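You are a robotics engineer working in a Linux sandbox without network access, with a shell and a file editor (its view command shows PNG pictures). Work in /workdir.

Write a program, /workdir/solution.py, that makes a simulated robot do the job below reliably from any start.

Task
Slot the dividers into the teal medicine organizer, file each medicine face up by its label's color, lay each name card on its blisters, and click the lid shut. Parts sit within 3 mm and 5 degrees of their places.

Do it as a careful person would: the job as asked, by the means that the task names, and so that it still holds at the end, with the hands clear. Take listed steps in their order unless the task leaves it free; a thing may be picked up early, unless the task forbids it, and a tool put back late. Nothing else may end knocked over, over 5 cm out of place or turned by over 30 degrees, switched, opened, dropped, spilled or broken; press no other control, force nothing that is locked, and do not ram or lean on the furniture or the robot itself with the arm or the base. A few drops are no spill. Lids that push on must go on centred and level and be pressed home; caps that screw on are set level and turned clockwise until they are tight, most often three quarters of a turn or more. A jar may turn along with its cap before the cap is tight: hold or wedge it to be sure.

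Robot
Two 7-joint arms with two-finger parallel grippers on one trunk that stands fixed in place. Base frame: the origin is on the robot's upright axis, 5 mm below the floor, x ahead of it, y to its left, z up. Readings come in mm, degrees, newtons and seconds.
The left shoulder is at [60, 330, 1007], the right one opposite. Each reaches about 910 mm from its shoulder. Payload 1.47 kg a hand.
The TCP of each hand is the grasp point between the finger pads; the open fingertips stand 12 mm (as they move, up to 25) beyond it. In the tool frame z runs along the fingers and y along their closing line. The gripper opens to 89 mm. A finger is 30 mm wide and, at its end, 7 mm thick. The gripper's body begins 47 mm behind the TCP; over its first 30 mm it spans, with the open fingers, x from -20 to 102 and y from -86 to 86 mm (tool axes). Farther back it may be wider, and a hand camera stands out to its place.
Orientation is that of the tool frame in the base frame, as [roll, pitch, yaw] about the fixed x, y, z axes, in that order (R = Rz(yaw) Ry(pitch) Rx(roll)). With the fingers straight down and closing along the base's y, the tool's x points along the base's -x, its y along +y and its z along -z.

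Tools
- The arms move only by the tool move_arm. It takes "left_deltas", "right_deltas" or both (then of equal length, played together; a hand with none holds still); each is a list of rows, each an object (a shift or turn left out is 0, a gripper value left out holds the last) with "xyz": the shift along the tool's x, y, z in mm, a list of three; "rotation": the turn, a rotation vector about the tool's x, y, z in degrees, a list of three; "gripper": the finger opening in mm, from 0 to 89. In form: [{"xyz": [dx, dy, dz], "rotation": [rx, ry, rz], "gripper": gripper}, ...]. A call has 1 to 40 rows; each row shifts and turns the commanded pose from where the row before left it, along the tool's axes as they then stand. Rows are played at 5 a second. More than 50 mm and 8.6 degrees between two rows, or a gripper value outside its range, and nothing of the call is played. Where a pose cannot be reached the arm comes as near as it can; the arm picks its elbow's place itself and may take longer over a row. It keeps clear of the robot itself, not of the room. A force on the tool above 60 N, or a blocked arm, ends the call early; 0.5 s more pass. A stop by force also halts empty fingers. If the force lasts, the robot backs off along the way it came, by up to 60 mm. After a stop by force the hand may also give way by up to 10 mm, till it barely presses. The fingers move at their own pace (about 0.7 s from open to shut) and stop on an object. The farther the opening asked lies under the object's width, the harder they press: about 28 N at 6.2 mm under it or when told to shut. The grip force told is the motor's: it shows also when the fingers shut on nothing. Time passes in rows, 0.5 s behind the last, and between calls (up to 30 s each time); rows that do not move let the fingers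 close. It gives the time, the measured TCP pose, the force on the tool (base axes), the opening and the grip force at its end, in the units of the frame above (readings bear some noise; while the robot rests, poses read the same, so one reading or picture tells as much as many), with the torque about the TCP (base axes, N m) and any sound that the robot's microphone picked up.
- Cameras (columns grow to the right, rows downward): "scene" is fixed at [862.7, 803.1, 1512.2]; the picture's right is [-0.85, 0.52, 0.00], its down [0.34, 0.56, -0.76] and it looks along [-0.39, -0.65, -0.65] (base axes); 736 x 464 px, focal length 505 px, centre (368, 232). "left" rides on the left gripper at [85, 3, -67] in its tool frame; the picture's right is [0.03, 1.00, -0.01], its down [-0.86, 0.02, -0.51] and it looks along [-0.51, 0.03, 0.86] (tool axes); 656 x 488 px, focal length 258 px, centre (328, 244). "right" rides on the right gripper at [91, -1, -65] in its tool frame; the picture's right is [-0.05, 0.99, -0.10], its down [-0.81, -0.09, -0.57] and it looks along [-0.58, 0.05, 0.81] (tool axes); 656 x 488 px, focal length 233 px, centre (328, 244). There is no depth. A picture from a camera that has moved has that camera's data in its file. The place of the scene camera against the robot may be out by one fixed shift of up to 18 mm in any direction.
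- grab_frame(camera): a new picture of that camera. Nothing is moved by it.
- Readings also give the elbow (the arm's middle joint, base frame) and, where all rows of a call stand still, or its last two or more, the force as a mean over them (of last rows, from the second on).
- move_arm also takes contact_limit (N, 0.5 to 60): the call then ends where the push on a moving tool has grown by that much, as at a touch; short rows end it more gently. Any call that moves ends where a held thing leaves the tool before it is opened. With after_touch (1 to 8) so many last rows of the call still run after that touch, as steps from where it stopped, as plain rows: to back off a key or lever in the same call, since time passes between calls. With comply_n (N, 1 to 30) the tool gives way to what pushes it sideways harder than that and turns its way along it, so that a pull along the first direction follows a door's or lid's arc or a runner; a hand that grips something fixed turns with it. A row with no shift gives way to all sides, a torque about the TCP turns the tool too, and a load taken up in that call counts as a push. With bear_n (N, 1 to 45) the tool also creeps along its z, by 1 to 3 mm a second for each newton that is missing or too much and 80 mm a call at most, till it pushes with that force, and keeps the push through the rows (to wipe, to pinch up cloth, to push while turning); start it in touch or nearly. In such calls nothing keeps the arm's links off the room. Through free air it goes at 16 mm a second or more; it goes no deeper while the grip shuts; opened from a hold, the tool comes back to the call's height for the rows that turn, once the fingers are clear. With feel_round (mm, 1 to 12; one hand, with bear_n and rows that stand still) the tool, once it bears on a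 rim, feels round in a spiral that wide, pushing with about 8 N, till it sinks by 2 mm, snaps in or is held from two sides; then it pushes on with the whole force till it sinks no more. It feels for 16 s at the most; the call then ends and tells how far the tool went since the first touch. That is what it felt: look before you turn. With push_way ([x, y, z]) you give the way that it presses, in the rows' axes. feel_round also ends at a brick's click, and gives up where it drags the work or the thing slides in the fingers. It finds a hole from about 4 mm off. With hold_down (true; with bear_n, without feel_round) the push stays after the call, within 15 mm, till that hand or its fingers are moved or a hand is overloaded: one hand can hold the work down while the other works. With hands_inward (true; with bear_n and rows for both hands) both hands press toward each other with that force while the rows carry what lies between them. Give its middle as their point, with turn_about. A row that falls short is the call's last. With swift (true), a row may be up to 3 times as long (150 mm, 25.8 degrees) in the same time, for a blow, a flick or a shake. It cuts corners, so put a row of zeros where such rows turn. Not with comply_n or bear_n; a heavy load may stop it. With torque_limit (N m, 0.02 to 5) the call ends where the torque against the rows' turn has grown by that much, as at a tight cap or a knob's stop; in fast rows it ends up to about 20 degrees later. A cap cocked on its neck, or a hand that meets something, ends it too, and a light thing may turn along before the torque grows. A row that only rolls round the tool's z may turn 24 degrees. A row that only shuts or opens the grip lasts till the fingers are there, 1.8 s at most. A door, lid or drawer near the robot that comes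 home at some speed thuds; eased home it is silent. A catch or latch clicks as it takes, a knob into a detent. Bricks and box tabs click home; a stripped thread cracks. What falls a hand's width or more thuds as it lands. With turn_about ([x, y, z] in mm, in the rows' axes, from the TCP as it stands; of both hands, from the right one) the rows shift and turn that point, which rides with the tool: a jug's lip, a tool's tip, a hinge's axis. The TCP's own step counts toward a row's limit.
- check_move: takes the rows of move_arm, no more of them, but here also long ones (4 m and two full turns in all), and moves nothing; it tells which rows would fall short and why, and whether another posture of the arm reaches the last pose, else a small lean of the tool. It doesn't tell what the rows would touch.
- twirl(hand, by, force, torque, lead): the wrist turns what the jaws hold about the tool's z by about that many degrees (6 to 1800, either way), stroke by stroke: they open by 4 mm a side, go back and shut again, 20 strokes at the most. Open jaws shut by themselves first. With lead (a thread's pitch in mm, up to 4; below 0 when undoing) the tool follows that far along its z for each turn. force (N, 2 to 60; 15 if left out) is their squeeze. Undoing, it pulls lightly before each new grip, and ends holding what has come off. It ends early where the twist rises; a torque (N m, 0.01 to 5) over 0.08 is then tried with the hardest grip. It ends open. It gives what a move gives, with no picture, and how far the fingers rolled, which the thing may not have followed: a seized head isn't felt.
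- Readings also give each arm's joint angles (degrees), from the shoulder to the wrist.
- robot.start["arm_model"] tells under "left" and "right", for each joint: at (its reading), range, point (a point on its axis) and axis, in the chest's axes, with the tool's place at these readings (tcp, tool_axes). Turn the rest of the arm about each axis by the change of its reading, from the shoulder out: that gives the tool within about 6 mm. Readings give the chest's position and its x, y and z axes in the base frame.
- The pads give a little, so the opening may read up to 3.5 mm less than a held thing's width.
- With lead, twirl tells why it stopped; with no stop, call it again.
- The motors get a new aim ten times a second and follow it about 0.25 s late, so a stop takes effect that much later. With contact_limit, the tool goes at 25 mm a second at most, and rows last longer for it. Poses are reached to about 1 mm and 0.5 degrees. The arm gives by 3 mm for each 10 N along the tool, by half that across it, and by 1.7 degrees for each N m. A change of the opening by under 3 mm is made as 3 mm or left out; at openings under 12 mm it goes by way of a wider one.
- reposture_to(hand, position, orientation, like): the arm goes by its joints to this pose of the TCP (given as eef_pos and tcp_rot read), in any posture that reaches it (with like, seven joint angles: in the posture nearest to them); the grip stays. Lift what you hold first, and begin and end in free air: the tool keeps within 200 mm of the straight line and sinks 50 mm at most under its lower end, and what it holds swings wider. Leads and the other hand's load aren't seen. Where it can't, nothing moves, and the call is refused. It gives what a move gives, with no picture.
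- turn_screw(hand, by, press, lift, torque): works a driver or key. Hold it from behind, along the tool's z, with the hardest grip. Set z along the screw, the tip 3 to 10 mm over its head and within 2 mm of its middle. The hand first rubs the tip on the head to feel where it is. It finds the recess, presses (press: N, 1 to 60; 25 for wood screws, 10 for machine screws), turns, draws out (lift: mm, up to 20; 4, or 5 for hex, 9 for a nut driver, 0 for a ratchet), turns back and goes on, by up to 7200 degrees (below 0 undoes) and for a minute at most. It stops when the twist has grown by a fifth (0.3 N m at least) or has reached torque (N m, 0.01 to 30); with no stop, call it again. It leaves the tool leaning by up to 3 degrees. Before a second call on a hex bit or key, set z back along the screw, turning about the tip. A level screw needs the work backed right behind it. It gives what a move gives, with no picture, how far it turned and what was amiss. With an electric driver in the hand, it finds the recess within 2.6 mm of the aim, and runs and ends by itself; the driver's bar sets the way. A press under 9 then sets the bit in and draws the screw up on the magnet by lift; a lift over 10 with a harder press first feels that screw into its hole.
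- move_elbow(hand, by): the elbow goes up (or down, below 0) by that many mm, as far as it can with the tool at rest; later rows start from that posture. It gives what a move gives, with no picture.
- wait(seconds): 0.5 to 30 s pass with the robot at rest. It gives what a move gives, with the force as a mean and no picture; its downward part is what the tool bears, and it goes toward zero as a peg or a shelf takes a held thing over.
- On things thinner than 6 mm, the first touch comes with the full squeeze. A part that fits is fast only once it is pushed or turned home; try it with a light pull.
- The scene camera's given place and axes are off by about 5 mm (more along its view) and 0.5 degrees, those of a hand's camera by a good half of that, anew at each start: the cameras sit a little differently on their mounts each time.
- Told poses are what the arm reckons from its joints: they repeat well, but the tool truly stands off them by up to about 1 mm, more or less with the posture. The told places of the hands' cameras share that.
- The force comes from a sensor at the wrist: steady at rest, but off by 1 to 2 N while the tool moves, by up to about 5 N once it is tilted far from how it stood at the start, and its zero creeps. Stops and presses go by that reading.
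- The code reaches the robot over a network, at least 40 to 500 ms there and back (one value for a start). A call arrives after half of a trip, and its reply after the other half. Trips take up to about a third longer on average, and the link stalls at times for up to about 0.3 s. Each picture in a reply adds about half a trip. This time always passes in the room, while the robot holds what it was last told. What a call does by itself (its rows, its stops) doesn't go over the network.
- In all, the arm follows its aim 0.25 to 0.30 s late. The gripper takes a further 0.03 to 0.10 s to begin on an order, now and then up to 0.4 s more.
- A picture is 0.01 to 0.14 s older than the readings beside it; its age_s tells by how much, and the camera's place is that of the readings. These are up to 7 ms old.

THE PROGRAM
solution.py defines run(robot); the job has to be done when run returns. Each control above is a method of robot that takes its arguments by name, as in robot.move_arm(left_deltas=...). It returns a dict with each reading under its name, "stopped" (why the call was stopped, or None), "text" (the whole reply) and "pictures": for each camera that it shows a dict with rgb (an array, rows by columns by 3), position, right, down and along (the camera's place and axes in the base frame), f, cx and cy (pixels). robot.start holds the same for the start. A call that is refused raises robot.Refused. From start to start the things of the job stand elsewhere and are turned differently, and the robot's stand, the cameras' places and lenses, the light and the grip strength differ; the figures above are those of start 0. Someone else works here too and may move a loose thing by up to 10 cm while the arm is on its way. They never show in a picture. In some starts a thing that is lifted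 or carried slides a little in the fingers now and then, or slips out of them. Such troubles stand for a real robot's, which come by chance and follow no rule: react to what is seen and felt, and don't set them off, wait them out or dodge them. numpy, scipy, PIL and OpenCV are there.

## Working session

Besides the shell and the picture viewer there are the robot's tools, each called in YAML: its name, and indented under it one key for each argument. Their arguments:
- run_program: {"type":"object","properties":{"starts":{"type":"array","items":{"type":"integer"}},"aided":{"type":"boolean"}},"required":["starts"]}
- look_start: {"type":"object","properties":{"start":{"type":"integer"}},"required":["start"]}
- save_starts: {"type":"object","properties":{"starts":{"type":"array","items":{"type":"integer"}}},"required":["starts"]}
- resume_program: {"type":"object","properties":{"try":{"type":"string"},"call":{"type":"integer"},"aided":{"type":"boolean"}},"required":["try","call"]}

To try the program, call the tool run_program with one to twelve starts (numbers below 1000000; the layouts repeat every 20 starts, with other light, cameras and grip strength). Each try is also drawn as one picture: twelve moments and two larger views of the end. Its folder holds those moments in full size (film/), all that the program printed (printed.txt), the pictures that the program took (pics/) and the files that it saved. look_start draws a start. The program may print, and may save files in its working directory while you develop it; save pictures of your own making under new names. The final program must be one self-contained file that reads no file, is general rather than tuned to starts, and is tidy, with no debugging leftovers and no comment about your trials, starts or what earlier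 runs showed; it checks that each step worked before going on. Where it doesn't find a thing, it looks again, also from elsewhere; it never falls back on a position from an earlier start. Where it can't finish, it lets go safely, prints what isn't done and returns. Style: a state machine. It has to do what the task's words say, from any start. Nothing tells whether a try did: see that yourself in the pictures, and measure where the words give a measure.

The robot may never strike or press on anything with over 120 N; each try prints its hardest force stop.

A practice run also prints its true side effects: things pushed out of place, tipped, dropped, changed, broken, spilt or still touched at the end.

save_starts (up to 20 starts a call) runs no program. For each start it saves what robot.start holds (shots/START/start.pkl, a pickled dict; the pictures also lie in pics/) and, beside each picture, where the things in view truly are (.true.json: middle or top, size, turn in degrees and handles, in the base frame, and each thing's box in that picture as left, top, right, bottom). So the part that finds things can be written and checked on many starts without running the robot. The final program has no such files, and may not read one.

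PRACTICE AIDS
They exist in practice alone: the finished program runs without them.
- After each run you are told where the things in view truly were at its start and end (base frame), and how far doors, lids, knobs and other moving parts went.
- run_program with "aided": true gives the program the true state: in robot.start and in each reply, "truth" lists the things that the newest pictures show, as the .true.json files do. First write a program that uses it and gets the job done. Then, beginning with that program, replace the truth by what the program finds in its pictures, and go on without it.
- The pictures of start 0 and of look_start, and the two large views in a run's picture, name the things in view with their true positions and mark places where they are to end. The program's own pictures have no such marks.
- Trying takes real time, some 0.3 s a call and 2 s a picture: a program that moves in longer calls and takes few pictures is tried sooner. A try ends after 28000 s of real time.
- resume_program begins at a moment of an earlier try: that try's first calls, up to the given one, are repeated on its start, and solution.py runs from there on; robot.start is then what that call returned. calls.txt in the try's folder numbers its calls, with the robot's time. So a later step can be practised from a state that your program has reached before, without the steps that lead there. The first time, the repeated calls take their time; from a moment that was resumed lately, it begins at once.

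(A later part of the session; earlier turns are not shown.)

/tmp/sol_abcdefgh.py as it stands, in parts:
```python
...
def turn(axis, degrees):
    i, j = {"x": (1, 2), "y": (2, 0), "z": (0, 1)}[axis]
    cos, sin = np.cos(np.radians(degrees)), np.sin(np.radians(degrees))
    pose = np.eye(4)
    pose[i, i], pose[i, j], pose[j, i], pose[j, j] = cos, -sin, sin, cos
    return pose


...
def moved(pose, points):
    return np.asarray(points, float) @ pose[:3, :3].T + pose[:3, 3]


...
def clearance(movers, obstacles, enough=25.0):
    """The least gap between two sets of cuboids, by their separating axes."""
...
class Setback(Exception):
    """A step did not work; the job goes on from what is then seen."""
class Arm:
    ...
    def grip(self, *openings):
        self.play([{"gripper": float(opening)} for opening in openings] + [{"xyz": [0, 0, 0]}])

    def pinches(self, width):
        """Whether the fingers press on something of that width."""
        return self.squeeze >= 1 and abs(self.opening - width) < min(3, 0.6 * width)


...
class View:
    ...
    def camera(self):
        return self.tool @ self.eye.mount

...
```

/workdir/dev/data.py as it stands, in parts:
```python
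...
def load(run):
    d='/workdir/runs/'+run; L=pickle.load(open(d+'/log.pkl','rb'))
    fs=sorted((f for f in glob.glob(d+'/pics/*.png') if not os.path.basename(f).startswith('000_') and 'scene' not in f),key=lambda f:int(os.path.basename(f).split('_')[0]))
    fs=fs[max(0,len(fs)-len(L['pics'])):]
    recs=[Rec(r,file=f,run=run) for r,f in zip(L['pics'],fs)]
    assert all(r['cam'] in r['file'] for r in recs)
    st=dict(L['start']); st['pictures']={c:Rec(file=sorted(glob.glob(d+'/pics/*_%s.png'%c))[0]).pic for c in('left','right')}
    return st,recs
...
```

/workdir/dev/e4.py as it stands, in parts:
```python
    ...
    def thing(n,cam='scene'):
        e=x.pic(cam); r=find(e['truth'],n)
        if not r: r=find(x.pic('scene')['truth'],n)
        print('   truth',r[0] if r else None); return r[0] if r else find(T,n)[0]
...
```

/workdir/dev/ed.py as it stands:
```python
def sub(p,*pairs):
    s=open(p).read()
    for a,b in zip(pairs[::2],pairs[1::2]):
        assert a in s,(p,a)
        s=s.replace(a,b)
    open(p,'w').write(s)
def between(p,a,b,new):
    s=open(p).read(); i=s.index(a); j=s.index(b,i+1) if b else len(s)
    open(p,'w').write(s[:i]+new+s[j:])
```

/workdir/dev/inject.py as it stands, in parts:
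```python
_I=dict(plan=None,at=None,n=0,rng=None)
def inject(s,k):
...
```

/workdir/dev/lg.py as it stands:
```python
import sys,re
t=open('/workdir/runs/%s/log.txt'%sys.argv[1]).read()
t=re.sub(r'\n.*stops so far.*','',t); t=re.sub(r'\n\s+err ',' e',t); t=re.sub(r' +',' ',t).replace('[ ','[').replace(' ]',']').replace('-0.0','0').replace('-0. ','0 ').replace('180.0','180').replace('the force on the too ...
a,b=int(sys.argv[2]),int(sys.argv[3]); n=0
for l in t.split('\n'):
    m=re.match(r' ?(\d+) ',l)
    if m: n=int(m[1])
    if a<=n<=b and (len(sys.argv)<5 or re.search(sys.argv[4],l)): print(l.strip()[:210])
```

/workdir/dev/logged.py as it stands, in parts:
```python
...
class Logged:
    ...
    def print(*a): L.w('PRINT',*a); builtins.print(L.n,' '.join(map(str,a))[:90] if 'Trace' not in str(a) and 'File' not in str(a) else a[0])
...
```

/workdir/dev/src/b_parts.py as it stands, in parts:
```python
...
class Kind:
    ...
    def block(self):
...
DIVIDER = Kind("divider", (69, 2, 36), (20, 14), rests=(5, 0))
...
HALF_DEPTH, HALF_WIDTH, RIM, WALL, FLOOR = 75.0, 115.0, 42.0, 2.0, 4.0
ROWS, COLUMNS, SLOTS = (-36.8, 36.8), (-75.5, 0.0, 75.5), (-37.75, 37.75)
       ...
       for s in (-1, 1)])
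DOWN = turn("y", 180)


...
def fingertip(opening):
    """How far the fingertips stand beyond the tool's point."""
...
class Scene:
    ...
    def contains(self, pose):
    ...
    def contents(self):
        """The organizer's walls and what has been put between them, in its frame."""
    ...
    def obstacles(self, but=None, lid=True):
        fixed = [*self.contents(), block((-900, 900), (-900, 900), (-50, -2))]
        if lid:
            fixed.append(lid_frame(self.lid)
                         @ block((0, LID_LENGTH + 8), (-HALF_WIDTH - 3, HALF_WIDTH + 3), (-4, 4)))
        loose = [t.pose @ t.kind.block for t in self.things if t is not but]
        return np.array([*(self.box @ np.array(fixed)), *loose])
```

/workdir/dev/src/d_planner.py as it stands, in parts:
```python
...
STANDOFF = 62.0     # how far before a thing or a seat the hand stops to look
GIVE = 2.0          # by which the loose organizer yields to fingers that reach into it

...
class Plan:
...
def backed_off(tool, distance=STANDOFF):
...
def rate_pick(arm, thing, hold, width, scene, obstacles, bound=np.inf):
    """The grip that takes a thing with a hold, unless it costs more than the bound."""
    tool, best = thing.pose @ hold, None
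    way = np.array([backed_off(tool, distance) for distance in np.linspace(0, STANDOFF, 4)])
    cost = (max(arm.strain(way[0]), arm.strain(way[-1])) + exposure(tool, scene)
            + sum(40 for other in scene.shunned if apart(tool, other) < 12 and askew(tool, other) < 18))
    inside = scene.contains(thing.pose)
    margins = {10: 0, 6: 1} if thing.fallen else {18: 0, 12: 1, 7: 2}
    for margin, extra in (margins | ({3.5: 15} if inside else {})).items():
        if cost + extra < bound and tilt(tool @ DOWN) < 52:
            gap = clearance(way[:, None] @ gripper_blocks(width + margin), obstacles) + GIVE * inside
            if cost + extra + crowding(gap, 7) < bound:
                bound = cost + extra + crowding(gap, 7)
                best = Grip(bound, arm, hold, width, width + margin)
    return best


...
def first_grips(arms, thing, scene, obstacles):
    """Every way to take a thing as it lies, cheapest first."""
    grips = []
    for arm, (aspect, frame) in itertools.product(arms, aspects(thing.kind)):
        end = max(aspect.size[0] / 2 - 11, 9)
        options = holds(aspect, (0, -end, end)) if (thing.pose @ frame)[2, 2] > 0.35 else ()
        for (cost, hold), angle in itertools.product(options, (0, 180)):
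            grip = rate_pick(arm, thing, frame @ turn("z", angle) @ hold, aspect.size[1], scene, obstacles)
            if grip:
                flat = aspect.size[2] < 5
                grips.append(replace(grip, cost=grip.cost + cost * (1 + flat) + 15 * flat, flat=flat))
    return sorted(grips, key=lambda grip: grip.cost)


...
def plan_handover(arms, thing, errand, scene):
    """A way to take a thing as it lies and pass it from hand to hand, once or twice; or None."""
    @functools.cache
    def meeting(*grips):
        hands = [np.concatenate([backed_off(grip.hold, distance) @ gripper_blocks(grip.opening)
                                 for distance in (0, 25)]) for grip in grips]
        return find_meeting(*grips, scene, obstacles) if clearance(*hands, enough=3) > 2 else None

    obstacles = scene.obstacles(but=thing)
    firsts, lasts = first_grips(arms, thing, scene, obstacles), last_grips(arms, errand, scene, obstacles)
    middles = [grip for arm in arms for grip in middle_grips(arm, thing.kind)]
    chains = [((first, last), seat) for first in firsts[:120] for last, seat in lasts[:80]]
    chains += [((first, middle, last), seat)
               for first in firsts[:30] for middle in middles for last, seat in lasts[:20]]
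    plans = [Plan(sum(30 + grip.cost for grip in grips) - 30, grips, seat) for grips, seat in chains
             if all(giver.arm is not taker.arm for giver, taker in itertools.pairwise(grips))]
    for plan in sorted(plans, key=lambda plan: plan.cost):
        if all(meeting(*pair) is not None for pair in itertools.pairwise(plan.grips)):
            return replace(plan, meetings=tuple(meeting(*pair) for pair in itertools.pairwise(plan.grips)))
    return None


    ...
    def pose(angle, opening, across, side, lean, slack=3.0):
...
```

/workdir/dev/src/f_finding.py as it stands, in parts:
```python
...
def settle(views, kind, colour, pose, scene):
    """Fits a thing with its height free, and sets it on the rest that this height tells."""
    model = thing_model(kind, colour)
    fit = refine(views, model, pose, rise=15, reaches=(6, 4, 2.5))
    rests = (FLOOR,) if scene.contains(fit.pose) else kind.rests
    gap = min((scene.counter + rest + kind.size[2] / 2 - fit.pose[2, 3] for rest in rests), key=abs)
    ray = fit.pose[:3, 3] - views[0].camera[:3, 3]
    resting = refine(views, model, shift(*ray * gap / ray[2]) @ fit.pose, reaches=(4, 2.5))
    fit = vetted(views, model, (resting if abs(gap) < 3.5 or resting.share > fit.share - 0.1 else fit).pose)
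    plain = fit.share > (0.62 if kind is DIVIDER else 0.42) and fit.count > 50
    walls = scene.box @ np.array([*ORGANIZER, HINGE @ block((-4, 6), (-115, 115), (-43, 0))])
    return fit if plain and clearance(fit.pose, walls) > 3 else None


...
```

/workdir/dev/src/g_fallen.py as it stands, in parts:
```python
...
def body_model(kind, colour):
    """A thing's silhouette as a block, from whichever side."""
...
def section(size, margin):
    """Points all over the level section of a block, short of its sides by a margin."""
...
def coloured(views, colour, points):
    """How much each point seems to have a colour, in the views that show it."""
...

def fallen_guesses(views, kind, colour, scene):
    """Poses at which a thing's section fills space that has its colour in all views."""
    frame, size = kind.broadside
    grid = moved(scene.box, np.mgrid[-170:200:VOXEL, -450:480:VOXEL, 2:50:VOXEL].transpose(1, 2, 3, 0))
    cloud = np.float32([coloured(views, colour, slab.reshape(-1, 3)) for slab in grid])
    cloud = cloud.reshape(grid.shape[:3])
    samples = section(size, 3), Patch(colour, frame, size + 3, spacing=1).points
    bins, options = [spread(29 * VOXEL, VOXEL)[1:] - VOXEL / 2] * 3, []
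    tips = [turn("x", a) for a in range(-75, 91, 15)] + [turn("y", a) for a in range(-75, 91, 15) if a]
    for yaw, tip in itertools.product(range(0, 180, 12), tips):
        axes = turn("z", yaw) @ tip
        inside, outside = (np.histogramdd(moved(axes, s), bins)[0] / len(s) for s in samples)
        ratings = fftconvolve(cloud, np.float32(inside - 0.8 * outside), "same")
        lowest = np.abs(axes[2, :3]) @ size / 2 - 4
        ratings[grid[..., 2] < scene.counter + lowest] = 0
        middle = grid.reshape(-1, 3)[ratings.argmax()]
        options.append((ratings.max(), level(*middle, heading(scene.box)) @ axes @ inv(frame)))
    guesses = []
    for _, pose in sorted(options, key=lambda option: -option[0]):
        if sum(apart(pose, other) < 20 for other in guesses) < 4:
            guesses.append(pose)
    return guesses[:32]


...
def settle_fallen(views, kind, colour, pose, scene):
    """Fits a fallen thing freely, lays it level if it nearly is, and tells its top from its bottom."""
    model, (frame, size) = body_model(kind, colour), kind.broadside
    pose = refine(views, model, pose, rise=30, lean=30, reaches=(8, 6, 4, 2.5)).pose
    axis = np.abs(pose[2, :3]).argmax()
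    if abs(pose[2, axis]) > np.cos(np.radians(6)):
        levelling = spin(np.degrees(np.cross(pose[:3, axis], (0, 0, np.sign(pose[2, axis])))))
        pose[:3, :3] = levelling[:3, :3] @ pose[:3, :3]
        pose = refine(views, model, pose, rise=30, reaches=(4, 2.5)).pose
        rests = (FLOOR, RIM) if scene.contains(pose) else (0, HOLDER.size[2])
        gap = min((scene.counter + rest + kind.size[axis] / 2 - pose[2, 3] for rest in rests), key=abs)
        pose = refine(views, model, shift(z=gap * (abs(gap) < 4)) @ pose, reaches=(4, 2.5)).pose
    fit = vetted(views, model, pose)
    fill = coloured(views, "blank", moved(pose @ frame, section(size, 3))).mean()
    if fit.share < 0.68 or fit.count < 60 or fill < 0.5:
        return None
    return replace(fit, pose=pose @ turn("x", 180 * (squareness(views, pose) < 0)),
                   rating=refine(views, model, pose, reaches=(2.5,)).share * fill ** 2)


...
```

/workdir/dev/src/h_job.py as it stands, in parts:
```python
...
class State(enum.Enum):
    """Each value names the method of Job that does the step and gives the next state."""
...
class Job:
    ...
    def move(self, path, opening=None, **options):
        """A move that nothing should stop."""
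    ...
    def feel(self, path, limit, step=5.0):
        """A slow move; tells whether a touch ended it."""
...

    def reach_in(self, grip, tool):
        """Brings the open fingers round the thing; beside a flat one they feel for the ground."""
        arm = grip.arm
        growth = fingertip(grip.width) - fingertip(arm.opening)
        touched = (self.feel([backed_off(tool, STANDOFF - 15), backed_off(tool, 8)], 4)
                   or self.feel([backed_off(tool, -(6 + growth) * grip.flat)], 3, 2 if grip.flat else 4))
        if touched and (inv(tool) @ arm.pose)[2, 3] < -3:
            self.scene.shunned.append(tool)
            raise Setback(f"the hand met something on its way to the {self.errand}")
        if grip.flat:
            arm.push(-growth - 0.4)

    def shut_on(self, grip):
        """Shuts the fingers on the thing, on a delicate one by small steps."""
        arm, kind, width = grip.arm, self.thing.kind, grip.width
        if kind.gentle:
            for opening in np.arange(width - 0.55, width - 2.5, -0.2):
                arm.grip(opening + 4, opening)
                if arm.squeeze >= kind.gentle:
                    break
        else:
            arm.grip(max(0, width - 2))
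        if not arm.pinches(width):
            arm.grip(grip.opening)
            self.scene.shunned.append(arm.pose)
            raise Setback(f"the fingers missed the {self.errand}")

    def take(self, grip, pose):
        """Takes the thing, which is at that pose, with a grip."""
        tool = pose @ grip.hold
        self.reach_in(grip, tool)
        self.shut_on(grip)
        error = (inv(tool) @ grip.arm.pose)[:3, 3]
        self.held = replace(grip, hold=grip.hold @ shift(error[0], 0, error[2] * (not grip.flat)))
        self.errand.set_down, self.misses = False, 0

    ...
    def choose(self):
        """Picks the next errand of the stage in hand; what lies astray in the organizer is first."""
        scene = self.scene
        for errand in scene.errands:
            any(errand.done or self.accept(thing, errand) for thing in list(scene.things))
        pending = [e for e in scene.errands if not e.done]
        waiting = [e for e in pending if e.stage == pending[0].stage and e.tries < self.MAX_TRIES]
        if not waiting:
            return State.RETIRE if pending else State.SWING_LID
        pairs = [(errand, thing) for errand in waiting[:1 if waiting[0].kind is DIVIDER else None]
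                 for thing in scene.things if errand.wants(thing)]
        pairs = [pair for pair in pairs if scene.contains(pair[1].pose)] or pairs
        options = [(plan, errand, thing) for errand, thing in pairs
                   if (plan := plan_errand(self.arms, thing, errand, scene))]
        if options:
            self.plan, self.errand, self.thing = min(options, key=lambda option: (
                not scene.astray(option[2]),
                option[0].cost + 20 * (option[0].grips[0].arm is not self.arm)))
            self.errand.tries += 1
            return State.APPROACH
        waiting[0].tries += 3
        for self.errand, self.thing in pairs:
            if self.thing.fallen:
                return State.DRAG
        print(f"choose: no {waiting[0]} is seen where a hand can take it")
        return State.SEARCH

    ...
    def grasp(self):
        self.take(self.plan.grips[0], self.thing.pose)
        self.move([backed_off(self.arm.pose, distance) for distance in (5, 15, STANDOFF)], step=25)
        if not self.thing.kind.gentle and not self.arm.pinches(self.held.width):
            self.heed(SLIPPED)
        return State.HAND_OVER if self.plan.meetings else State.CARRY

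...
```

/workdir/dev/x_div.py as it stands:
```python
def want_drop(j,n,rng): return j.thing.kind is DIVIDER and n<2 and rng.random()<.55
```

```bash
cd /workdir && python3 - <<'E'
import sys; sys.path.insert(0,'dev')
from ed import *
sub('dev/src/b_parts.py','''DOWN = turn("y", 180)
''','''RIBS = np.array([block(xs, (y - 4.2, y + 4.2), (0, RIM))       # in pairs, they form the slots
                 for xs in ((-73, -69), (-5.2, 5.2), (69, 73)) for y in SLOTS])
DOWN = turn("y", 180)
''',"fixed = [*self.contents(), block(","fixed = [*self.contents(), *RIBS, block(")
sub('dev/src/d_planner.py',"GIVE = 2.0          # by which the loose organizer yields to fingers that reach into it",
"GIVE = 2.0          # by which the loose organizer yields to the sloping backs of the fingers",
'''            gap = clearance(way[:, None] @ gripper_blocks(width + margin), obstacles) + GIVE * inside
''','''            hand = way[:, None] @ gripper_blocks(width + margin)
            gap = clearance(hand, obstacles)
            if inside and gap > -GIVE:
                gap = min(gap + GIVE, clearance(hand[:, PADS], obstacles) - 1)
''',"grip.cost + cost * (1 + flat) + 15 * flat","grip.cost + cost * (1 + 2 * flat) + 15 * flat")
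sub('dev/src/b_parts.py','''@functools.cache
def gripper_blocks(opening):
''','''PADS = [0, 4]   # among the gripper's blocks


@functools.cache
def gripper_blocks(opening):
    """Of each finger the pad, back, link and knuckle; then the body, the wrist and the camera."""
''')
sub('dev/src/g_fallen.py','''def fallen_guesses(''','''def blankness(views, pose):
    """How plain and white a divider's face would be at that pose."""
    frame, size = DIVIDER.broadside
    return coloured(views, "blank", moved(pose @ frame, section(size, 3))).mean()


def fallen_guesses(''','''    fill = coloured(views, "blank", moved(pose @ frame, section(size, 3))).mean()
''','''    fill = blankness(views, pose)
''',"model, (frame, size) = body_model(kind, colour), kind.broadside\n","model = body_model(kind, colour)\n")
sub('dev/src/f_finding.py','''    walls = scene.box @''','''    if kind is DIVIDER and scene.contains(pose) and abs((inv(scene.box) @ pose)[1, 0]) > 0.5:
        plain = plain and blankness(views, fit.pose) > 0.3      # else it is a label's margin
    walls = scene.box @''')
between('dev/src/h_job.py','    def reach_in','    def take(self','''    def reach_in(self, grip, tool):
        """Brings the open fingers round the thing; beside a flat one they go down to the ground."""
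        arm = grip.arm
        touched = (self.feel([backed_off(tool, STANDOFF - 15), backed_off(tool, 8)], 4)
                   or self.feel([backed_off(tool, -9 * grip.flat)], 3, 2 if grip.flat else 4))
        if touched and (inv(tool) @ arm.pose)[2, 3] < -3:
            self.scene.shunned += [tool, tool]
            raise Setback(f"the hand met something on its way to the {self.errand}")
        if grip.flat:
            growth = fingertip(grip.width + 3) - fingertip(arm.opening)
            self.move([backed_off(arm.pose, growth)], grip.width + 3, rest=1)
            self.feel([backed_off(arm.pose, -4)], 3, step=1)

    def shut_on(self, grip):
        """Shuts the fingers on the thing, on a delicate one by small steps."""
        arm, kind, width = grip.arm, self.thing.kind, grip.width
        if kind.gentle:
            for opening in np.arange(width - 0.55, width - 2.5, -0.2):
                arm.grip(opening + 4, opening)
                if arm.squeeze >= kind.gentle:
                    break
        else:
            arm.grip(max(0, width - (4 if grip.flat else 2)))
        if not arm.pinches(width):
            arm.grip(grip.opening)
            self.scene.shunned.append(arm.pose)
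            raise Setback(f"the fingers missed the {self.errand}")

''')
sub('dev/src/h_job.py','''        self.move([backed_off(self.arm.pose, distance) for distance in (5, 15, STANDOFF)], step=25)
''','''        lifted = raised if self.scene.contains(self.thing.pose) else backed_off
        self.move([lifted(self.arm.pose, distance) for distance in (5, 15, STANDOFF)], step=25)
''','''            self.errand.tries += 1
            return State.APPROACH
''','''            self.errand.tries += 1
            awkward = self.thing.fallen and self.plan.cost > 115
            return State.DRAG if awkward and self.errand.tries % 3 else State.APPROACH
''')
E
cd dev; cat t_plan.py; time python3 t_hand.py
```

```text
import os; os.environ['PARTS']='abcd'; os.environ['OMP_NUM_THREADS']='1'
import sys; sys.path.insert(0,'/workdir/dev')
from vd import *
from multiprocessing import Pool
def setup(s):
    rob=types.SimpleNamespace(start=pickle.load(open(f'/workdir/shots/{s}/start.pkl','rb')))
    T=json.load(open(f'/workdir/shots/{s}/pics/000_scene.true.json'))['things']
    return [Arm(rob,'left'),Arm(rob,'right')],Scene(true_box(T),122,LABELS,true_things(T),list_errands(LABELS))
def one(s):
    arms,sc=setup(s); t0=time.time(); out=[]
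    for e in sc.errands:
        th=min((t for t in sc.things if t.kind is e.kind and t.colour==e.colour),key=lambda t:apart(t.pose,sc.box))
        p=plan_errand(arms,th,e,sc); nm=e.kind.name[:3]+e.colour[0]
        if p is None: out.append(nm+' NONE')
        else:
            g=p.grips[0]; lean=tilt(g.hold@DOWN); gap=clearance(th.pose@g.hold@gripper_blocks(g.opening),sc.obstacles(th))
            flip=e.kind is CARD and abs(heading(inv(e.seat)@p.seat))>90
            if e.kind is CARTON: nm+=' %s b%.0f'%(spin_of(inv(e.seat)@p.seat).round(),g.hold[2,3])
            if e.kind is CARTON or lean>16 or gap<3 or len(p.grips)>1 or flip: out.append('%s %s c%.0f l%.0f g%.1f%s'%(nm,''.join(g.arm.name[0] for g in p.grips),p.cost,lean,gap,' FLIP'*bool(flip)))
        sc.things.remove(th); e.done=True
    return '%d %.1fs '%(s,time.time()-t0)+' | '.join(out)
if __name__=='__main__': print('\n'.join(Pool(2).map(one,range(20))))
0 5.6s  c45 n2 w69 l0 |  c45 n2 w69 l0 |  c45 n2 w69 l0 |  c45 n2 w69 l0 |  c59 n2 w69 l0 |  c98 n3 w36 l0
1 5.9s  c81 n3 w36 l0 |  c59 n2 w69 l0 |  c46 n2 w69 l0 |  c54 n2 w69 l0 |  c100 n2 w69 l0 |  c46 n2 w69 l0
2 6.7s  c45 n2 w69 l0 |  c80 n3 w36 l0 |  c45 n2 w69 l0 |  c104 n3 w36 l0 |  c106 n2 w36 l0 |  c68 n2 w69 l0
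3 6.5s  c45 n2 w69 l0 |  c68 n2 w69 l0 |  c80 n3 w36 l0 |  c46 n2 w69 l0 |  c50 n2 w69 l0 |  c99 n3 w36 l0
4 7.0s  c45 n2 w69 l0 |  c90 n2 w36 l0 |  c45 n2 w69 l0 |  c91 n3 w36 l0 |  c45 n2 w69 l0 |  c45 n2 w69 l0
5 6.0s  c46 n2 w69 l0 |  c59 n2 w69 l0 |  c81 n3 w36 l0 |  c68 n2 w69 l0 |  c48 n2 w69 l0 |  c60 n2 w69 l0
6 7.0s  c132 n2 w69 l39 |  c45 n2 w69 l0 |  c80 n3 w36 l0 |  c45 n2 w69 l0 |  c60 n2 w69 l0 | (51 -71 94) NONE drag1
7 8.0s  c45 n2 w69 l0 |  c83 n2 w69 l10 |  c47 n2 w69 l0 |  c58 n2 w69 l0 | (-27 -73 92) NONE drag1 |  c53 n2 w69 l0
8 6.5s  c106 n2 w69 l4 |  c85 n2 w69 l4 |  c45 n2 w69 l0 |  c57 n2 w69 l0 |  c64 n2 w69 l0 |  c102 n2 w69 l4
9 6.7s  c83 n3 w36 l0 |  c45 n2 w69 l0 |  c80 n3 w36 l0 |  c58 n2 w69 l0 |  c66 n2 w69 l0 |  c45 n2 w69 l0
10 7.0s  c74 n2 w69 l0 |  c96 n3 w36 l0 |  c45 n2 w69 l0 |  c45 n2 w69 l0 |  c60 n2 w69 l0 |  c91 n3 w36 l0
11 6.3s  c46 n2 w69 l0 |  c46 n2 w69 l0 |  c45 n2 w69 l0 |  c50 n2 w69 l0 |  c63 n2 w69 l0 |  c45 n2 w69 l0
real	0m42.489s
user	1m18.935s
sys	0m0.136s
```

```bash
cd /workdir && python3 - <<'E'
import sys; sys.path.insert(0,'dev')
from ed import *
sub('dev/src/h_job.py',"self.scene.shunned += [tool, tool]","self.scene.shunned.append(tool)")
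sub('dev/src/d_planner.py',"sum(40 for other","sum(60 for other")
E
python3 dev/lint.py | grep -v "unused local"; python3 dev/build.py abcdefgh dev/truth.py dev/inject.py dev/x_div.py dev/logged.py
```

```text
unknown attrs ['x', 'start', 'move_arm', 'Refused', 'reposture_to', 'grab_frame', 'value']
unused attrs []
long lines 39 max 109
2016 lines
```

run_program:
  starts: [308,309,311,312,313,314]
  aided: true

```text
start 308: the program ran to its end; ended at 1448 s after 645 calls; force stops 0; side effects: none; picture: runs/024_start308/film.png
truly, at the start (base frame, mm): teal medicine organizer middle [475.0, 32.0, 845.0], turned -87.0 degrees; white divider middle [402.0, -124.0, 847.0], turned 95.0 degrees; white divider middle [405.0, -155.0, 847.0], turned 95.0 degrees; white divider middle [407.0, -187.0, 847.0], turned 95.0 degrees; white divider middle [404.0, -237.0, 842.0], turned 94.0 degrees; cold and cough carton middle [444.0, 213.0, 836.0], turned -169.0 degrees; antacid tub middle [374.0, 282.0, 840.0], turned 11.0 degrees; lip gel pot middle [530.0, 372.0, 836.0], turned 127.0 degrees; blue blister bundle middle [470.0, 322.0, 834.0], turned -76.0 degrees; cramp relief card middle [555.0, -295.0, 839.0], turned -85.0 degrees; green blister bundle middle [547.0, 205.0, 834.0], turned 146.0 degrees; gas relief card middle [539.0, -124.0, 839.0], turned -85.0 degrees; pink blister bundle middle [397.0, 386.0, 834.0], turned 164.0 degrees; allergy relief card middle [547.0, -209.0, 839.0], turned -85.0 degrees; divider holder middle [406.0, -171.0, 831.0], turned -85.0 degrees; teal medicine organizer lid middle [595.0, 37.0, 935.0], turned to 122.0 degrees (shut 0.0, open 122.0)
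truly, at the end (base frame, mm): teal medicine organizer middle [475.0, 32.0, 845.0], turned -87.0 degrees; white divider middle [510.0, 71.0, 846.0], turned 93.0 degrees; white divider middle [441.0, -7.0, 846.0], turned 92.0 degrees; white divider middle [437.0, 68.0, 846.0], turned 93.0 degrees; white divider middle [514.0, -4.0, 846.0], turned -87.0 degrees; cold and cough carton middle [509.0, 109.0, 840.0], turned -87.0 degrees; antacid tub middle [512.0, 34.0, 844.0], turned 9.0 degrees; lip gel pot middle [516.0, -41.0, 840.0], turned 126.0 degrees; blue blister bundle middle [436.0, 106.0, 838.0], turned -87.0 degrees; cramp relief card middle [435.0, 105.0, 850.0], turned -88.0 degrees; green blister bundle middle [439.0, 30.0, 838.0], turned 93.0 degrees; gas relief card middle [438.0, 30.0, 850.0], turned -87.0 degrees; pink blister bundle middle [442.0, -44.0, 838.0], turned 92.0 degrees; allergy relief card middle [443.0, -45.0, 850.0], turned -87.0 degrees; sponge middle [597.0, 529.0, 840.0]
truly, parts that move: teal medicine organizer lid turns from 0 (shut) to 122 (open) degrees: 122 at the start, -0 to 122 on the way, -0 at the end; scale tare button slides from 0 (shut) to 2 (open) mm: -0 at the start, -0 to -0 on the way, -0 at the end; print key slides from 0 (shut) to 2 (open) mm: -0 at the start, -0 to -0 on the way, -0 at the end; next name key slides from 0 (shut) to 2 (open) mm: -0 at the start, -0 to -0 on the way, -0 at the end; left drawer slides from 0 (shut) to 340 (open) mm: 0 at the start, 0 to 0 on the way, 0 at the end; printer power key slides from 0 (shut) to 2 (open) mm: -0 at the start, -0 to -0 on the way, -0 at the end
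37 carry: the white divider slipped out of the fingers
77 hand_over: the white divider slipped out of the fingers
125 carry: the white divider slipped out of the fingers
156 approach: the white divider is not where it was
186 approach: the white divider is not where it was
217 approach: the white divider is not where it was
248 approach: the white divider is not where it was
279 approach: the white divider is not where it was
333 approach: the white divider is not where it was
363 approach: the white divider is not where it was
644 The organizer is filled and shut.
END n13 pib 1.5 blb 1.3 rec 0.8 yaw 1 tilt 0

start 309: the program ran to its end; ended at 5576 s after 1885 calls; force stops 0; side effects: none; picture: runs/024_start309/film.png
truly, at the start (base frame, mm): teal medicine organizer middle [430.0, -10.0, 844.0], turned -87.0 degrees; white divider middle [384.0, -173.0, 846.0], turned 98.0 degrees; white divider middle [389.0, -205.0, 846.0], turned 98.0 degrees; white divider middle [393.0, -236.0, 846.0], turned 98.0 degrees; white divider middle [398.0, -268.0, 846.0], turned 98.0 degrees; cold and cough carton middle [477.0, 166.0, 835.0], turned -10.0 degrees; antacid tub middle [376.0, 195.0, 839.0], turned -144.0 degrees; lip gel pot middle [362.0, 307.0, 835.0], turned -78.0 degrees; blue blister bundle middle [551.0, 355.0, 834.0], turned 73.0 degrees; cramp relief card middle [529.0, -345.0, 838.0], turned -85.0 degrees; green blister bundle middle [376.0, 373.0, 834.0], turned -109.0 degrees; gas relief card middle [516.0, -192.0, 838.0], turned -85.0 degrees; pink blister bundle middle [474.0, 242.0, 834.0], turned 90.0 degrees; allergy relief card middle [523.0, -268.0, 838.0], turned -85.0 degrees; divider holder middle [391.0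, -221.0, 831.0], turned -82.0 degrees; teal medicine organizer lid middle [551.0, -5.0, 934.0], turned to 122.0 degrees (shut 0.0, open 122.0)
truly, at the end (base frame, mm): teal medicine organizer middle [450.0, 59.0, 844.0], turned -98.0 degrees; white divider middle [384.0, -173.0, 846.0], turned 98.0 degrees; white divider middle [406.0, 4.0, 828.0], turned -8.0 degrees; white divider middle [492.0, 91.0, 845.0], turned -98.0 degrees; white divider middle [88.0, -219.0, 47.0], turned -80.0 degrees; cold and cough carton middle [481.0, 187.0, 835.0], turned -8.0 degrees; antacid tub middle [376.0, 195.0, 839.0], turned -144.0 degrees; lip gel pot middle [362.0, 307.0, 835.0], turned -78.0 degrees; blue blister bundle middle [551.0, 355.0, 834.0], turned 73.0 degrees; cramp relief card middle [529.0, -345.0, 838.0], turned -85.0 degrees; green blister bundle middle [376.0, 373.0, 834.0], turned -109.0 degrees; gas relief card middle [516.0, -192.0, 838.0], turned -85.0 degrees; pink blister bundle middle [474.0, 242.0, 834.0], turned 90.0 degrees; allergy relief card middle [523.0, -268.0, 838.0], turned -85.0 degrees; softgel blister middle [604.0, -606.0, 827.0], turned -33.0 degrees; softgel blister middle [626.0, -537.0, 827.0], turned -114.0 degrees
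truly, parts that move: teal medicine organizer lid turns from 0 (shut) to 122 (open) degrees: 122 at the start, 122 to 122 on the way, 122 at the end; scale tare button slides from 0 (shut) to 2 (open) mm: -0 at the start, -0 to -0 on the way, -0 at the end; print key slides from 0 (shut) to 2 (open) mm: -0 at the start, -0 to -0 on the way, -0 at the end; next name key slides from 0 (shut) to 2 (open) mm: -0 at the start, -0 to -0 on the way, -0 at the end; thermometer key slides from 0 (shut) to 2 (open) mm: -0 at the start, -0 to -0 on the way, -0 at the end; printer power key slides from 0 (shut) to 2 (open) mm: -0 at the start, -0 to -0 on the way, -0 at the end; left drawer slides from 0 (shut) to 340 (open) mm: 0 at the start, 0 to 0 on the way, 0 at the end
37 carry: the white divider slipped out of the fingers
139 carry: the white divider slipped out of the fingers
226 grasp: the fingers missed the white divider
401 grasp: the fingers missed the white divider
575 grasp: the fingers missed the white divider
751 grasp: the fingers missed the white divider
844 grasp: the fingers missed the white divider
1017 grasp: the fingers missed the white divider
1110 grasp: the fingers missed the white divider
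1204 grasp: the fingers missed the white divider
1303 grasp: the fingers missed the white divider
1346 grasp: the fingers missed the white divider
1440 grasp: the fingers missed the white divider
1536 grasp: the fingers missed the white divider
1707 grasp: the fingers missed the white divider
1801 grasp: the fingers missed the white divider
1884 Not done: white divider, white divider, white divider, red carton, purple tub, yellow pot,
END n13 whd 798.0 bln 495.0 yep 347.3 yaw 90 tilt 90

start 311: the program ran to its end; ended at 630 s after 338 calls; force stops 0; side effects: none; picture: runs/024_start311/film.png
truly, at the start (base frame, mm): teal medicine organizer middle [409.0, 19.0, 837.0], turned -93.0 degrees; white divider middle [393.0, -188.0, 839.0], turned 87.0 degrees; white divider middle [391.0, -220.0, 839.0], turned 87.0 degrees; white divider middle [389.0, -252.0, 839.0], turned -93.0 degrees; white divider middle [387.0, -284.0, 839.0], turned 87.0 degrees; cold and cough carton middle [458.0, 300.0, 828.0], turned 159.0 degrees; antacid tub middle [612.0, 329.0, 832.0], turned -177.0 degrees; lip gel pot middle [487.0, 165.0, 828.0], turned -136.0 degrees; blue blister bundle middle [439.0, 227.0, 826.0], turned -17.0 degrees; cramp relief card middle [525.0, -348.0, 831.0], turned -99.0 degrees; green blister bundle middle [450.0, 376.0, 826.0], turned 163.0 degrees; gas relief card middle [552.0, -178.0, 831.0], turned -99.0 degrees; pink blister bundle middle [527.0, 234.0, 826.0], turned -88.0 degrees; allergy relief card middle [538.0, -263.0, 831.0], turned -99.0 degrees; divider holder middle [390.0, -236.0, 823.0], turned -93.0 degrees; teal medicine organizer lid middle [530.0, 14.0, 927.0], turned to 122.0 degrees (shut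 0.0, open 122.0)
truly, at the end (base frame, mm): teal medicine organizer middle [413.0, 19.0, 837.0], turned -93.0 degrees; white divider middle [453.0, 54.0, 838.0], turned 87.0 degrees; white divider middle [375.0, -17.0, 838.0], turned -93.0 degrees; white divider middle [379.0, 58.0, 838.0], turned -93.0 degrees; white divider middle [449.0, -21.0, 838.0], turned -93.0 degrees; cold and cough carton middle [455.0, 92.0, 832.0], turned 87.0 degrees; antacid tub middle [450.0, 17.0, 836.0], turned -174.0 degrees; lip gel pot middle [446.0, -58.0, 832.0], turned -20.0 degrees; cramp relief card middle [382.0, 95.0, 842.0], turned -93.0 degrees; green blister bundle middle [376.0, 21.0, 830.0], turned 87.0 degrees; gas relief card middle [377.0, 20.0, 842.0], turned -93.0 degrees; pink blister bundle middle [373.0, -55.0, 830.0], turned -93.0 degrees; allergy relief card middle [374.0, -54.0, 842.0], turned -93.0 degrees; digital thermometer middle [572.0, -479.0, 822.0], turned -63.0 degrees; softgel blister middle [565.0, -611.0, 820.0], turned -120.0 degrees; divider holder middle [390.0, -236.0, 823.0], turned -93.0 degrees
truly, parts that move: teal medicine organizer lid turns from 0 (shut) to 122 (open) degrees: 122 at the start, -0 to 122 on the way, -0 at the end; scale tare button slides from 0 (shut) to 2 (open) mm: -0 at the start, -0 to -0 on the way, -0 at the end; print key slides from 0 (shut) to 2 (open) mm: -0 at the start, -0 to -0 on the way, -0 at the end; next name key slides from 0 (shut) to 2 (open) mm: -0 at the start, -0 to -0 on the way, -0 at the end; left drawer slides from 0 (shut) to 340 (open) mm: 0 at the start, 0 to 0 on the way, 0 at the end; soap dispenser pump slides from 0 (shut) to 13 (open) mm: -0 at the start, -0 to -0 on the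 way, -0 at the end; thermometer key slides from 0 (shut) to 1 (open) mm: -0 at the start, -0 to -0 on the way, -0 at the end
86 carry: the white divider slipped out of the fingers
337 The organizer is filled and shut.
END n12 bln 1.8 pin 1.3 whd 1.1 yaw 0 tilt 180

start 312: the program ran to its end; ended at 709 s after 374 calls; force stops 0; side effects: none; picture: runs/024_start312/film.png
truly, at the start (base frame, mm): teal medicine organizer middle [553.0, 94.0, 831.0], turned -82.0 degrees; white divider middle [506.0, -100.0, 833.0], turned 99.0 degrees; white divider middle [512.0, -131.0, 833.0], turned 99.0 degrees; white divider middle [517.0, -163.0, 833.0], turned 99.0 degrees; white divider middle [522.0, -195.0, 833.0], turned 99.0 degrees; cold and cough carton middle [656.0, 273.0, 822.0], turned -148.0 degrees; antacid tub middle [472.0, 398.0, 826.0], turned -178.0 degrees; lip gel pot middle [483.0, 333.0, 822.0], turned -13.0 degrees; blue blister bundle middle [643.0, 473.0, 821.0], turned 157.0 degrees; cramp relief card middle [661.0, -235.0, 825.0], turned -98.0 degrees; green blister bundle middle [579.0, 348.0, 821.0], turned -116.0 degrees; gas relief card middle [683.0, -80.0, 825.0], turned -98.0 degrees; pink blister bundle middle [552.0, 257.0, 821.0], turned -163.0 degrees; allergy relief card middle [672.0, -157.0, 825.0], turned -98.0 degrees; teal medicine organizer lid middle [673.0, 111.0, 922.0], turned to 122.0 degrees (shut 0.0, open 122.0); scale tare button middle [761.0, 287.0, 830.0], slid to -0.0 (shut 0.0, open 2.0)
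truly, at the end (base frame, mm): teal medicine organizer middle [556.0, 95.0, 831.0], turned -83.0 degrees; white divider middle [525.0, 53.0, 832.0], turned 97.0 degrees; white divider middle [516.0, 128.0, 832.0], turned 97.0 degrees; white divider middle [598.0, 63.0, 832.0], turned -83.0 degrees; white divider middle [588.0, 137.0, 832.0], turned -83.0 degrees; cold and cough carton middle [584.0, 175.0, 826.0], turned 7.0 degrees; antacid tub middle [593.0, 99.0, 830.0], turned 177.0 degrees; lip gel pot middle [603.0, 25.0, 827.0], turned -13.0 degrees; blue blister bundle middle [511.0, 162.0, 825.0], turned 97.0 degrees; cramp relief card middle [510.0, 166.0, 836.0], turned -83.0 degrees; green blister bundle middle [521.0, 90.0, 825.0], turned -83.0 degrees; gas relief card middle [520.0, 90.0, 836.0], turned -83.0 degrees; pink blister bundle middle [530.0, 17.0, 825.0], turned -83.0 degrees; allergy relief card middle [531.0, 17.0, 836.0], turned -83.0 degrees; softgel blister middle [667.0, -554.0, 814.0], turned -91.0 degrees
truly, parts that move: teal medicine organizer lid turns from 0 (shut) to 122 (open) degrees: 122 at the start, -0 to 122 on the way, -0 at the end; scale tare button slides from 0 (shut) to 2 (open) mm: -0 at the start, -0 to -0 on the way, -0 at the end; thermometer key slides from 0 (shut) to 1 (open) mm: -0 at the start, -0 to -0 on the way, -0 at the end; print key slides from 0 (shut) to 2 (open) mm: -0 at the start, -0 to -0 on the way, -0 at the end; next name key slides from 0 (shut) to 2 (open) mm: -0 at the start, -0 to -0 on the way, -0 at the end
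54 carry: the white divider slipped out of the fingers
102 carry: the white divider slipped out of the fingers
373 The organizer is filled and shut.
END n12 blb 3.5 pin 2.3 grb 1.2 yaw 0 tilt 0

start 313: the program ran to its end; ended at 1312 s after 605 calls; force stops 0; side effects: none; picture: runs/024_start313/film.png
truly, at the start (base frame, mm): teal medicine organizer middle [538.0, 91.0, 833.0], turned -87.0 degrees; white divider middle [542.0, -85.0, 835.0], turned 73.0 degrees; white divider middle [532.0, -116.0, 835.0], turned 73.0 degrees; white divider middle [522.0, -147.0, 835.0], turned 73.0 degrees; white divider middle [513.0, -177.0, 835.0], turned 73.0 degrees; cold and cough carton middle [546.0, 462.0, 824.0], turned -95.0 degrees; antacid tub middle [603.0, 278.0, 828.0], turned 22.0 degrees; lip gel pot middle [462.0, 454.0, 824.0], turned -110.0 degrees; blue blister bundle middle [463.0, 378.0, 823.0], turned -117.0 degrees; cramp relief card middle [686.0, -240.0, 827.0], turned -69.0 degrees; green blister bundle middle [557.0, 351.0, 823.0], turned -155.0 degrees; gas relief card middle [627.0, -86.0, 827.0], turned -69.0 degrees; pink blister bundle middle [522.0, 270.0, 823.0], turned -149.0 degrees; allergy relief card middle [657.0, -163.0, 827.0], turned -69.0 degrees; teal medicine organizer lid middle [659.0, 97.0, 924.0], turned to 122.0 degrees (shut 0.0, open 122.0); scale tare button middle [681.0, 308.0, 832.0], slid to -0.0 (shut 0.0, open 2.0)
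truly, at the end (base frame, mm): teal medicine organizer middle [546.0, 98.0, 833.0], turned -88.0 degrees; white divider middle [512.0, 59.0, 834.0], turned 92.0 degrees; white divider middle [509.0, 134.0, 834.0], turned 92.0 degrees; white divider middle [582.0, 137.0, 834.0], turned 92.0 degrees; white divider middle [585.0, 62.0, 834.0], turned 92.0 degrees; cold and cough carton middle [579.0, 175.0, 828.0], turned -87.0 degrees; antacid tub middle [584.0, 101.0, 832.0], turned -3.0 degrees; lip gel pot middle [586.0, 25.0, 829.0], turned -120.0 degrees; cramp relief card middle [506.0, 171.0, 838.0], turned -88.0 degrees; green blister bundle middle [510.0, 96.0, 827.0], turned -87.0 degrees; gas relief card middle [509.0, 96.0, 838.0], turned -88.0 degrees; pink blister bundle middle [512.0, 23.0, 827.0], turned -87.0 degrees; allergy relief card middle [513.0, 21.0, 838.0], turned -88.0 degrees; sponge middle [666.0, 549.0, 829.0]
truly, parts that move: teal medicine organizer lid turns from 0 (shut) to 122 (open) degrees: 122 at the start, -0 to 122 on the way, -0 at the end; scale tare button slides from 0 (shut) to 2 (open) mm: -0 at the start, -0 to -0 on the way, -0 at the end; printer power key slides from 0 (shut) to 2 (open) mm: -0 at the start, -0 to -0 on the way, -0 at the end; thermometer key slides from 0 (shut) to 1 (open) mm: -0 at the start, -0 to -0 on the way, -0 at the end; left drawer slides from 0 (shut) to 340 (open) mm: 0 at the start, 0 to 0 on the way, 0 at the end
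38 carry: the white divider slipped out of the fingers
77 hand_over: the white divider slipped out of the fingers
165 grasp: the white divider slipped out of the fingers
261 hand_over: the hand met something on its way to the white divider
264 let_go: the left hand fell short
308 hand_over: the white divider slipped out of the fingers
486 check: the pink blister bundle is off its place
604 The organizer is filled and shut.
END n13 put 1.8 pib 1.8 rec 1.7 yaw 1 tilt 0

start 314: the program ran to its end; ended at 2136 s after 812 calls; force stops 0; side effects: none; picture: runs/024_start314/film.png
truly, at the start (base frame, mm): teal medicine organizer middle [523.0, 134.0, 847.0], turned -84.0 degrees; white divider middle [494.0, -68.0, 849.0], turned 85.0 degrees; white divider middle [491.0, -100.0, 849.0], turned 85.0 degrees; white divider middle [489.0, -132.0, 849.0], turned 85.0 degrees; white divider middle [486.0, -164.0, 849.0], turned 85.0 degrees; cold and cough carton middle [559.0, 300.0, 838.0], turned -177.0 degrees; antacid tub middle [457.0, 379.0, 842.0], turned 27.0 degrees; lip gel pot middle [574.0, 401.0, 838.0], turned 57.0 degrees; blue blister bundle middle [644.0, 499.0, 836.0], turned -65.0 degrees; cramp relief card middle [616.0, -202.0, 840.0], turned -86.0 degrees; green blister bundle middle [447.0, 473.0, 836.0], turned 21.0 degrees; gas relief card middle [605.0, -48.0, 840.0], turned -86.0 degrees; pink blister bundle middle [474.0, 302.0, 836.0], turned 98.0 degrees; allergy relief card middle [610.0, -125.0, 840.0], turned -86.0 degrees; divider holder middle [490.0, -116.0, 833.0], turned -95.0 degrees; teal medicine organizer lid middle [644.0, 146.0, 937.0], turned to 122.0 degrees (shut 0.0, open 122.0)
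truly, at the end (base frame, mm): teal medicine organizer middle [523.0, 134.0, 847.0], turned -84.0 degrees; white divider middle [556.0, 176.0, 848.0], turned -84.0 degrees; white divider middle [492.0, -99.0, 848.0], turned 85.0 degrees; white divider middle [501.0, -101.0, 858.0], turned 85.0 degrees; white divider middle [564.0, 100.0, 848.0], turned 96.0 degrees; cold and cough carton middle [559.0, 300.0, 838.0], turned -177.0 degrees; antacid tub middle [457.0, 379.0, 842.0], turned 27.0 degrees; lip gel pot middle [574.0, 401.0, 838.0], turned 57.0 degrees; blue blister bundle middle [644.0, 499.0, 836.0], turned -65.0 degrees; cramp relief card middle [616.0, -202.0, 840.0], turned -86.0 degrees; green blister bundle middle [447.0, 473.0, 836.0], turned 21.0 degrees; gas relief card middle [605.0, -48.0, 840.0], turned -86.0 degrees; pink blister bundle middle [474.0, 302.0, 836.0], turned 98.0 degrees; allergy relief card middle [610.0, -125.0, 840.0], turned -86.0 degrees
truly, parts that move: teal medicine organizer lid turns from 0 (shut) to 122 (open) degrees: 122 at the start, 122 to 122 on the way, 122 at the end; scale tare button slides from 0 (shut) to 2 (open) mm: -0 at the start, -0 to -0 on the way, -0 at the end; thermometer key slides from 0 (shut) to 2 (open) mm: -0 at the start, -0 to -0 on the way, -0 at the end; printer power key slides from 0 (shut) to 2 (open) mm: -0 at the start, -0 to -0 on the way, -0 at the end; next name key slides from 0 (shut) to 2 (open) mm: -0 at the start, -0 to -0 on the way, -0 at the end; print key slides from 0 (shut) to 2 (open) mm: -0 at the start, -0 to -0 on the way, -0 at the end
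38 carry: the white divider slipped out of the fingers
106 carry: the white divider slipped out of the fingers
201 choose: no white divider is seen where a hand can take it
278 choose: no white divider is seen where a hand can take it
354 choose: no white divider is seen where a hand can take it
430 choose: no white divider is seen where a hand can take it
506 choose: no white divider is seen where a hand can take it
582 choose: no white divider is seen where a hand can take it
658 choose: no white divider is seen where a hand can take it
734 choose: no white divider is seen where a hand can take it
811 Not done: white divider, white divider, red carton, purple tub, yellow pot, blue blister b
END n13 bln 429.7 grb 345.1 yep 338.2 yaw 19 tilt 11
```

```bash
cd /workdir; python3 dev/lg.py 024_start312 180 400 'approach|FIT|CHK|click|STOP' | cut -c1-130; ls runs/024_start312/film | tr '\n' ' '; python3 - <<'E'
import pickle
L=pickle.load(open('/workdir/runs/024_start311/log.pkl','rb'))
print([(t['centre'],t['yaw'],t['tilt']) for t in L['start']['truth'] if t['name']=='white divider'])
print([t for t in L['start']['truth'] if 'carton' in t['name']][0])
E
```

```text
FIT divider 0.97 150 off 153.8 2.0 E [0. 0.2 -1.4] 0.6
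CHK divider 1.00 64 off 0.3 0.0 E [-0.1 0.1 -1.] -0.4
-- approach purple tub cost 5 lean 0
FIT tub 0.65 117 off 320.5 0.0 E [0.6 0.2 -1.] 0
CHK tub 0.83 75 off 1.8 0.0 E [-0.5 -0.3 -0.1] 0
-- approach yellow pot cost 6 lean 0
FIT pot 0.75 123 off 330.0 0.0 E [0.1 0.6 -0.3] 0
CHK pot 0.70 57 off 0.6 0.0 E [0.7 0.7 -1.2] 0
-- approach green blister bundle cost 9 lean 0
FIT blister bundle 0.91 120 off 264.5 32.5 E [-0.5 -0.6 -0.5] 0.7
CHK blister bundle 0.89 59 off 0.6 0.6 E [-0.8 -1.1 0.5] -0.3
-- approach blue blister bundle cost 10 lean 0
FIT blister bundle 0.84 111 off 335.7 29.7 E [0.5 0.2 0.5] 0.6
CHK blister bundle 0.91 60 off 1.2 0.7 E [0.1 -0.2 -0.5] 1.0
-- approach pink blister bundle cost 11 lean 0
FIT blister bundle 0.96 127 off 244.3 9.4 E [0.3 0.3 -0.5] -0.3
CHK blister bundle 0.86 57 off 2.0 1.5 E [-1.1 -1. 0.2] -1.2
-- approach red carton cost 75 lean 20
FIT carton 0.80 213 off 122.5 24.1 E [0.2 0.1 0.2] -0.6
CHK carton 0.89 125 off 0.8 0.2 E [-0.1 -0.9 -0.9] -0.2
-- approach blue name card cost 34 lean 0
FIT name card 1.00 140 off 428.2 15.9 E [0.1 -0.4 -1.2] -0.3
CHK name card 0.96 67 off 0.7 0.1 E [0.2 0.5 -1.1] 0.5
-- approach pink name card cost 34 lean 0
FIT name card 1.00 140 off 225.0 15.5 E [1. 0.2 -1.3] 0
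CHK name card 1.00 70 off 0.8 0.4 E [1.1 0.1 -0.7] 0.2
-- approach green name card cost 35 lean 0
FIT name card 1.00 140 off 237.0 15.7 E [0.5 0.1 -0.9] -0.1
CHK name card 0.99 69 off 1.0 0.3 E [0.5 0. -0.8] 0.3
358 686.1 l n17 502.3 86.3 886.9 | -179.9 0.1 -82.7 | F -0.2 0.1 1.9 | g o 0.0 22.2 el 1283 j 12 12 18 -5 tw 130 cont=3 STOP row 1
359 687.3 l n9 502.4 86.3 886.8 | -179.9 0.1 -82.7 | F -0.1 0.1 2.2 | g o 0.0 23.2 el 1283 j 12 12 18 -5 tw 130 cont=3 STOP row 3 
TEXT heard: click
369 702.8 l n17 501.0 86.8 880.5 | 179.8 0.0 -82.6 | F -0.2 0.3 1.3 | g o 0.0 22.3 el 1282 j 12 13 18 -5 tw 130 cont=3 STOP row 13
370 703.9 l n6 501.2 86.6 880.5 | 179.8 0.0 -82.6 | F -0.2 0.0 0.9 | g o 0.0 22.6 el 1282 j 12 13 18 -5 tw 130 cont=3 STOP row 2 (
00_0s.png 01_25s.png 02_49s.png 03_105s.png 04_138s.png 05_205s.png 06_245s.png 07_329s.png 08_409s.png 09_507s.png 10_632s.png 11_709s.png [([393.0, -188.0, 839.0], 87.0, 0), ([391.0, -220.0, 839.0], 87.0, 0), ([389.0, -252.0, 839.0], -93.0, 0), ([387.0, -284.0, 839.0], 87.0, 0)]
{'name': 'cold and cough carton', 'centre': [458.0, 300.0, 828.0], 'size': [54.0, 32.0, 24.0], 'yaw': 159.0, 'tilt': 0, 'foot_top_z': [816.0, 840.0]}
```

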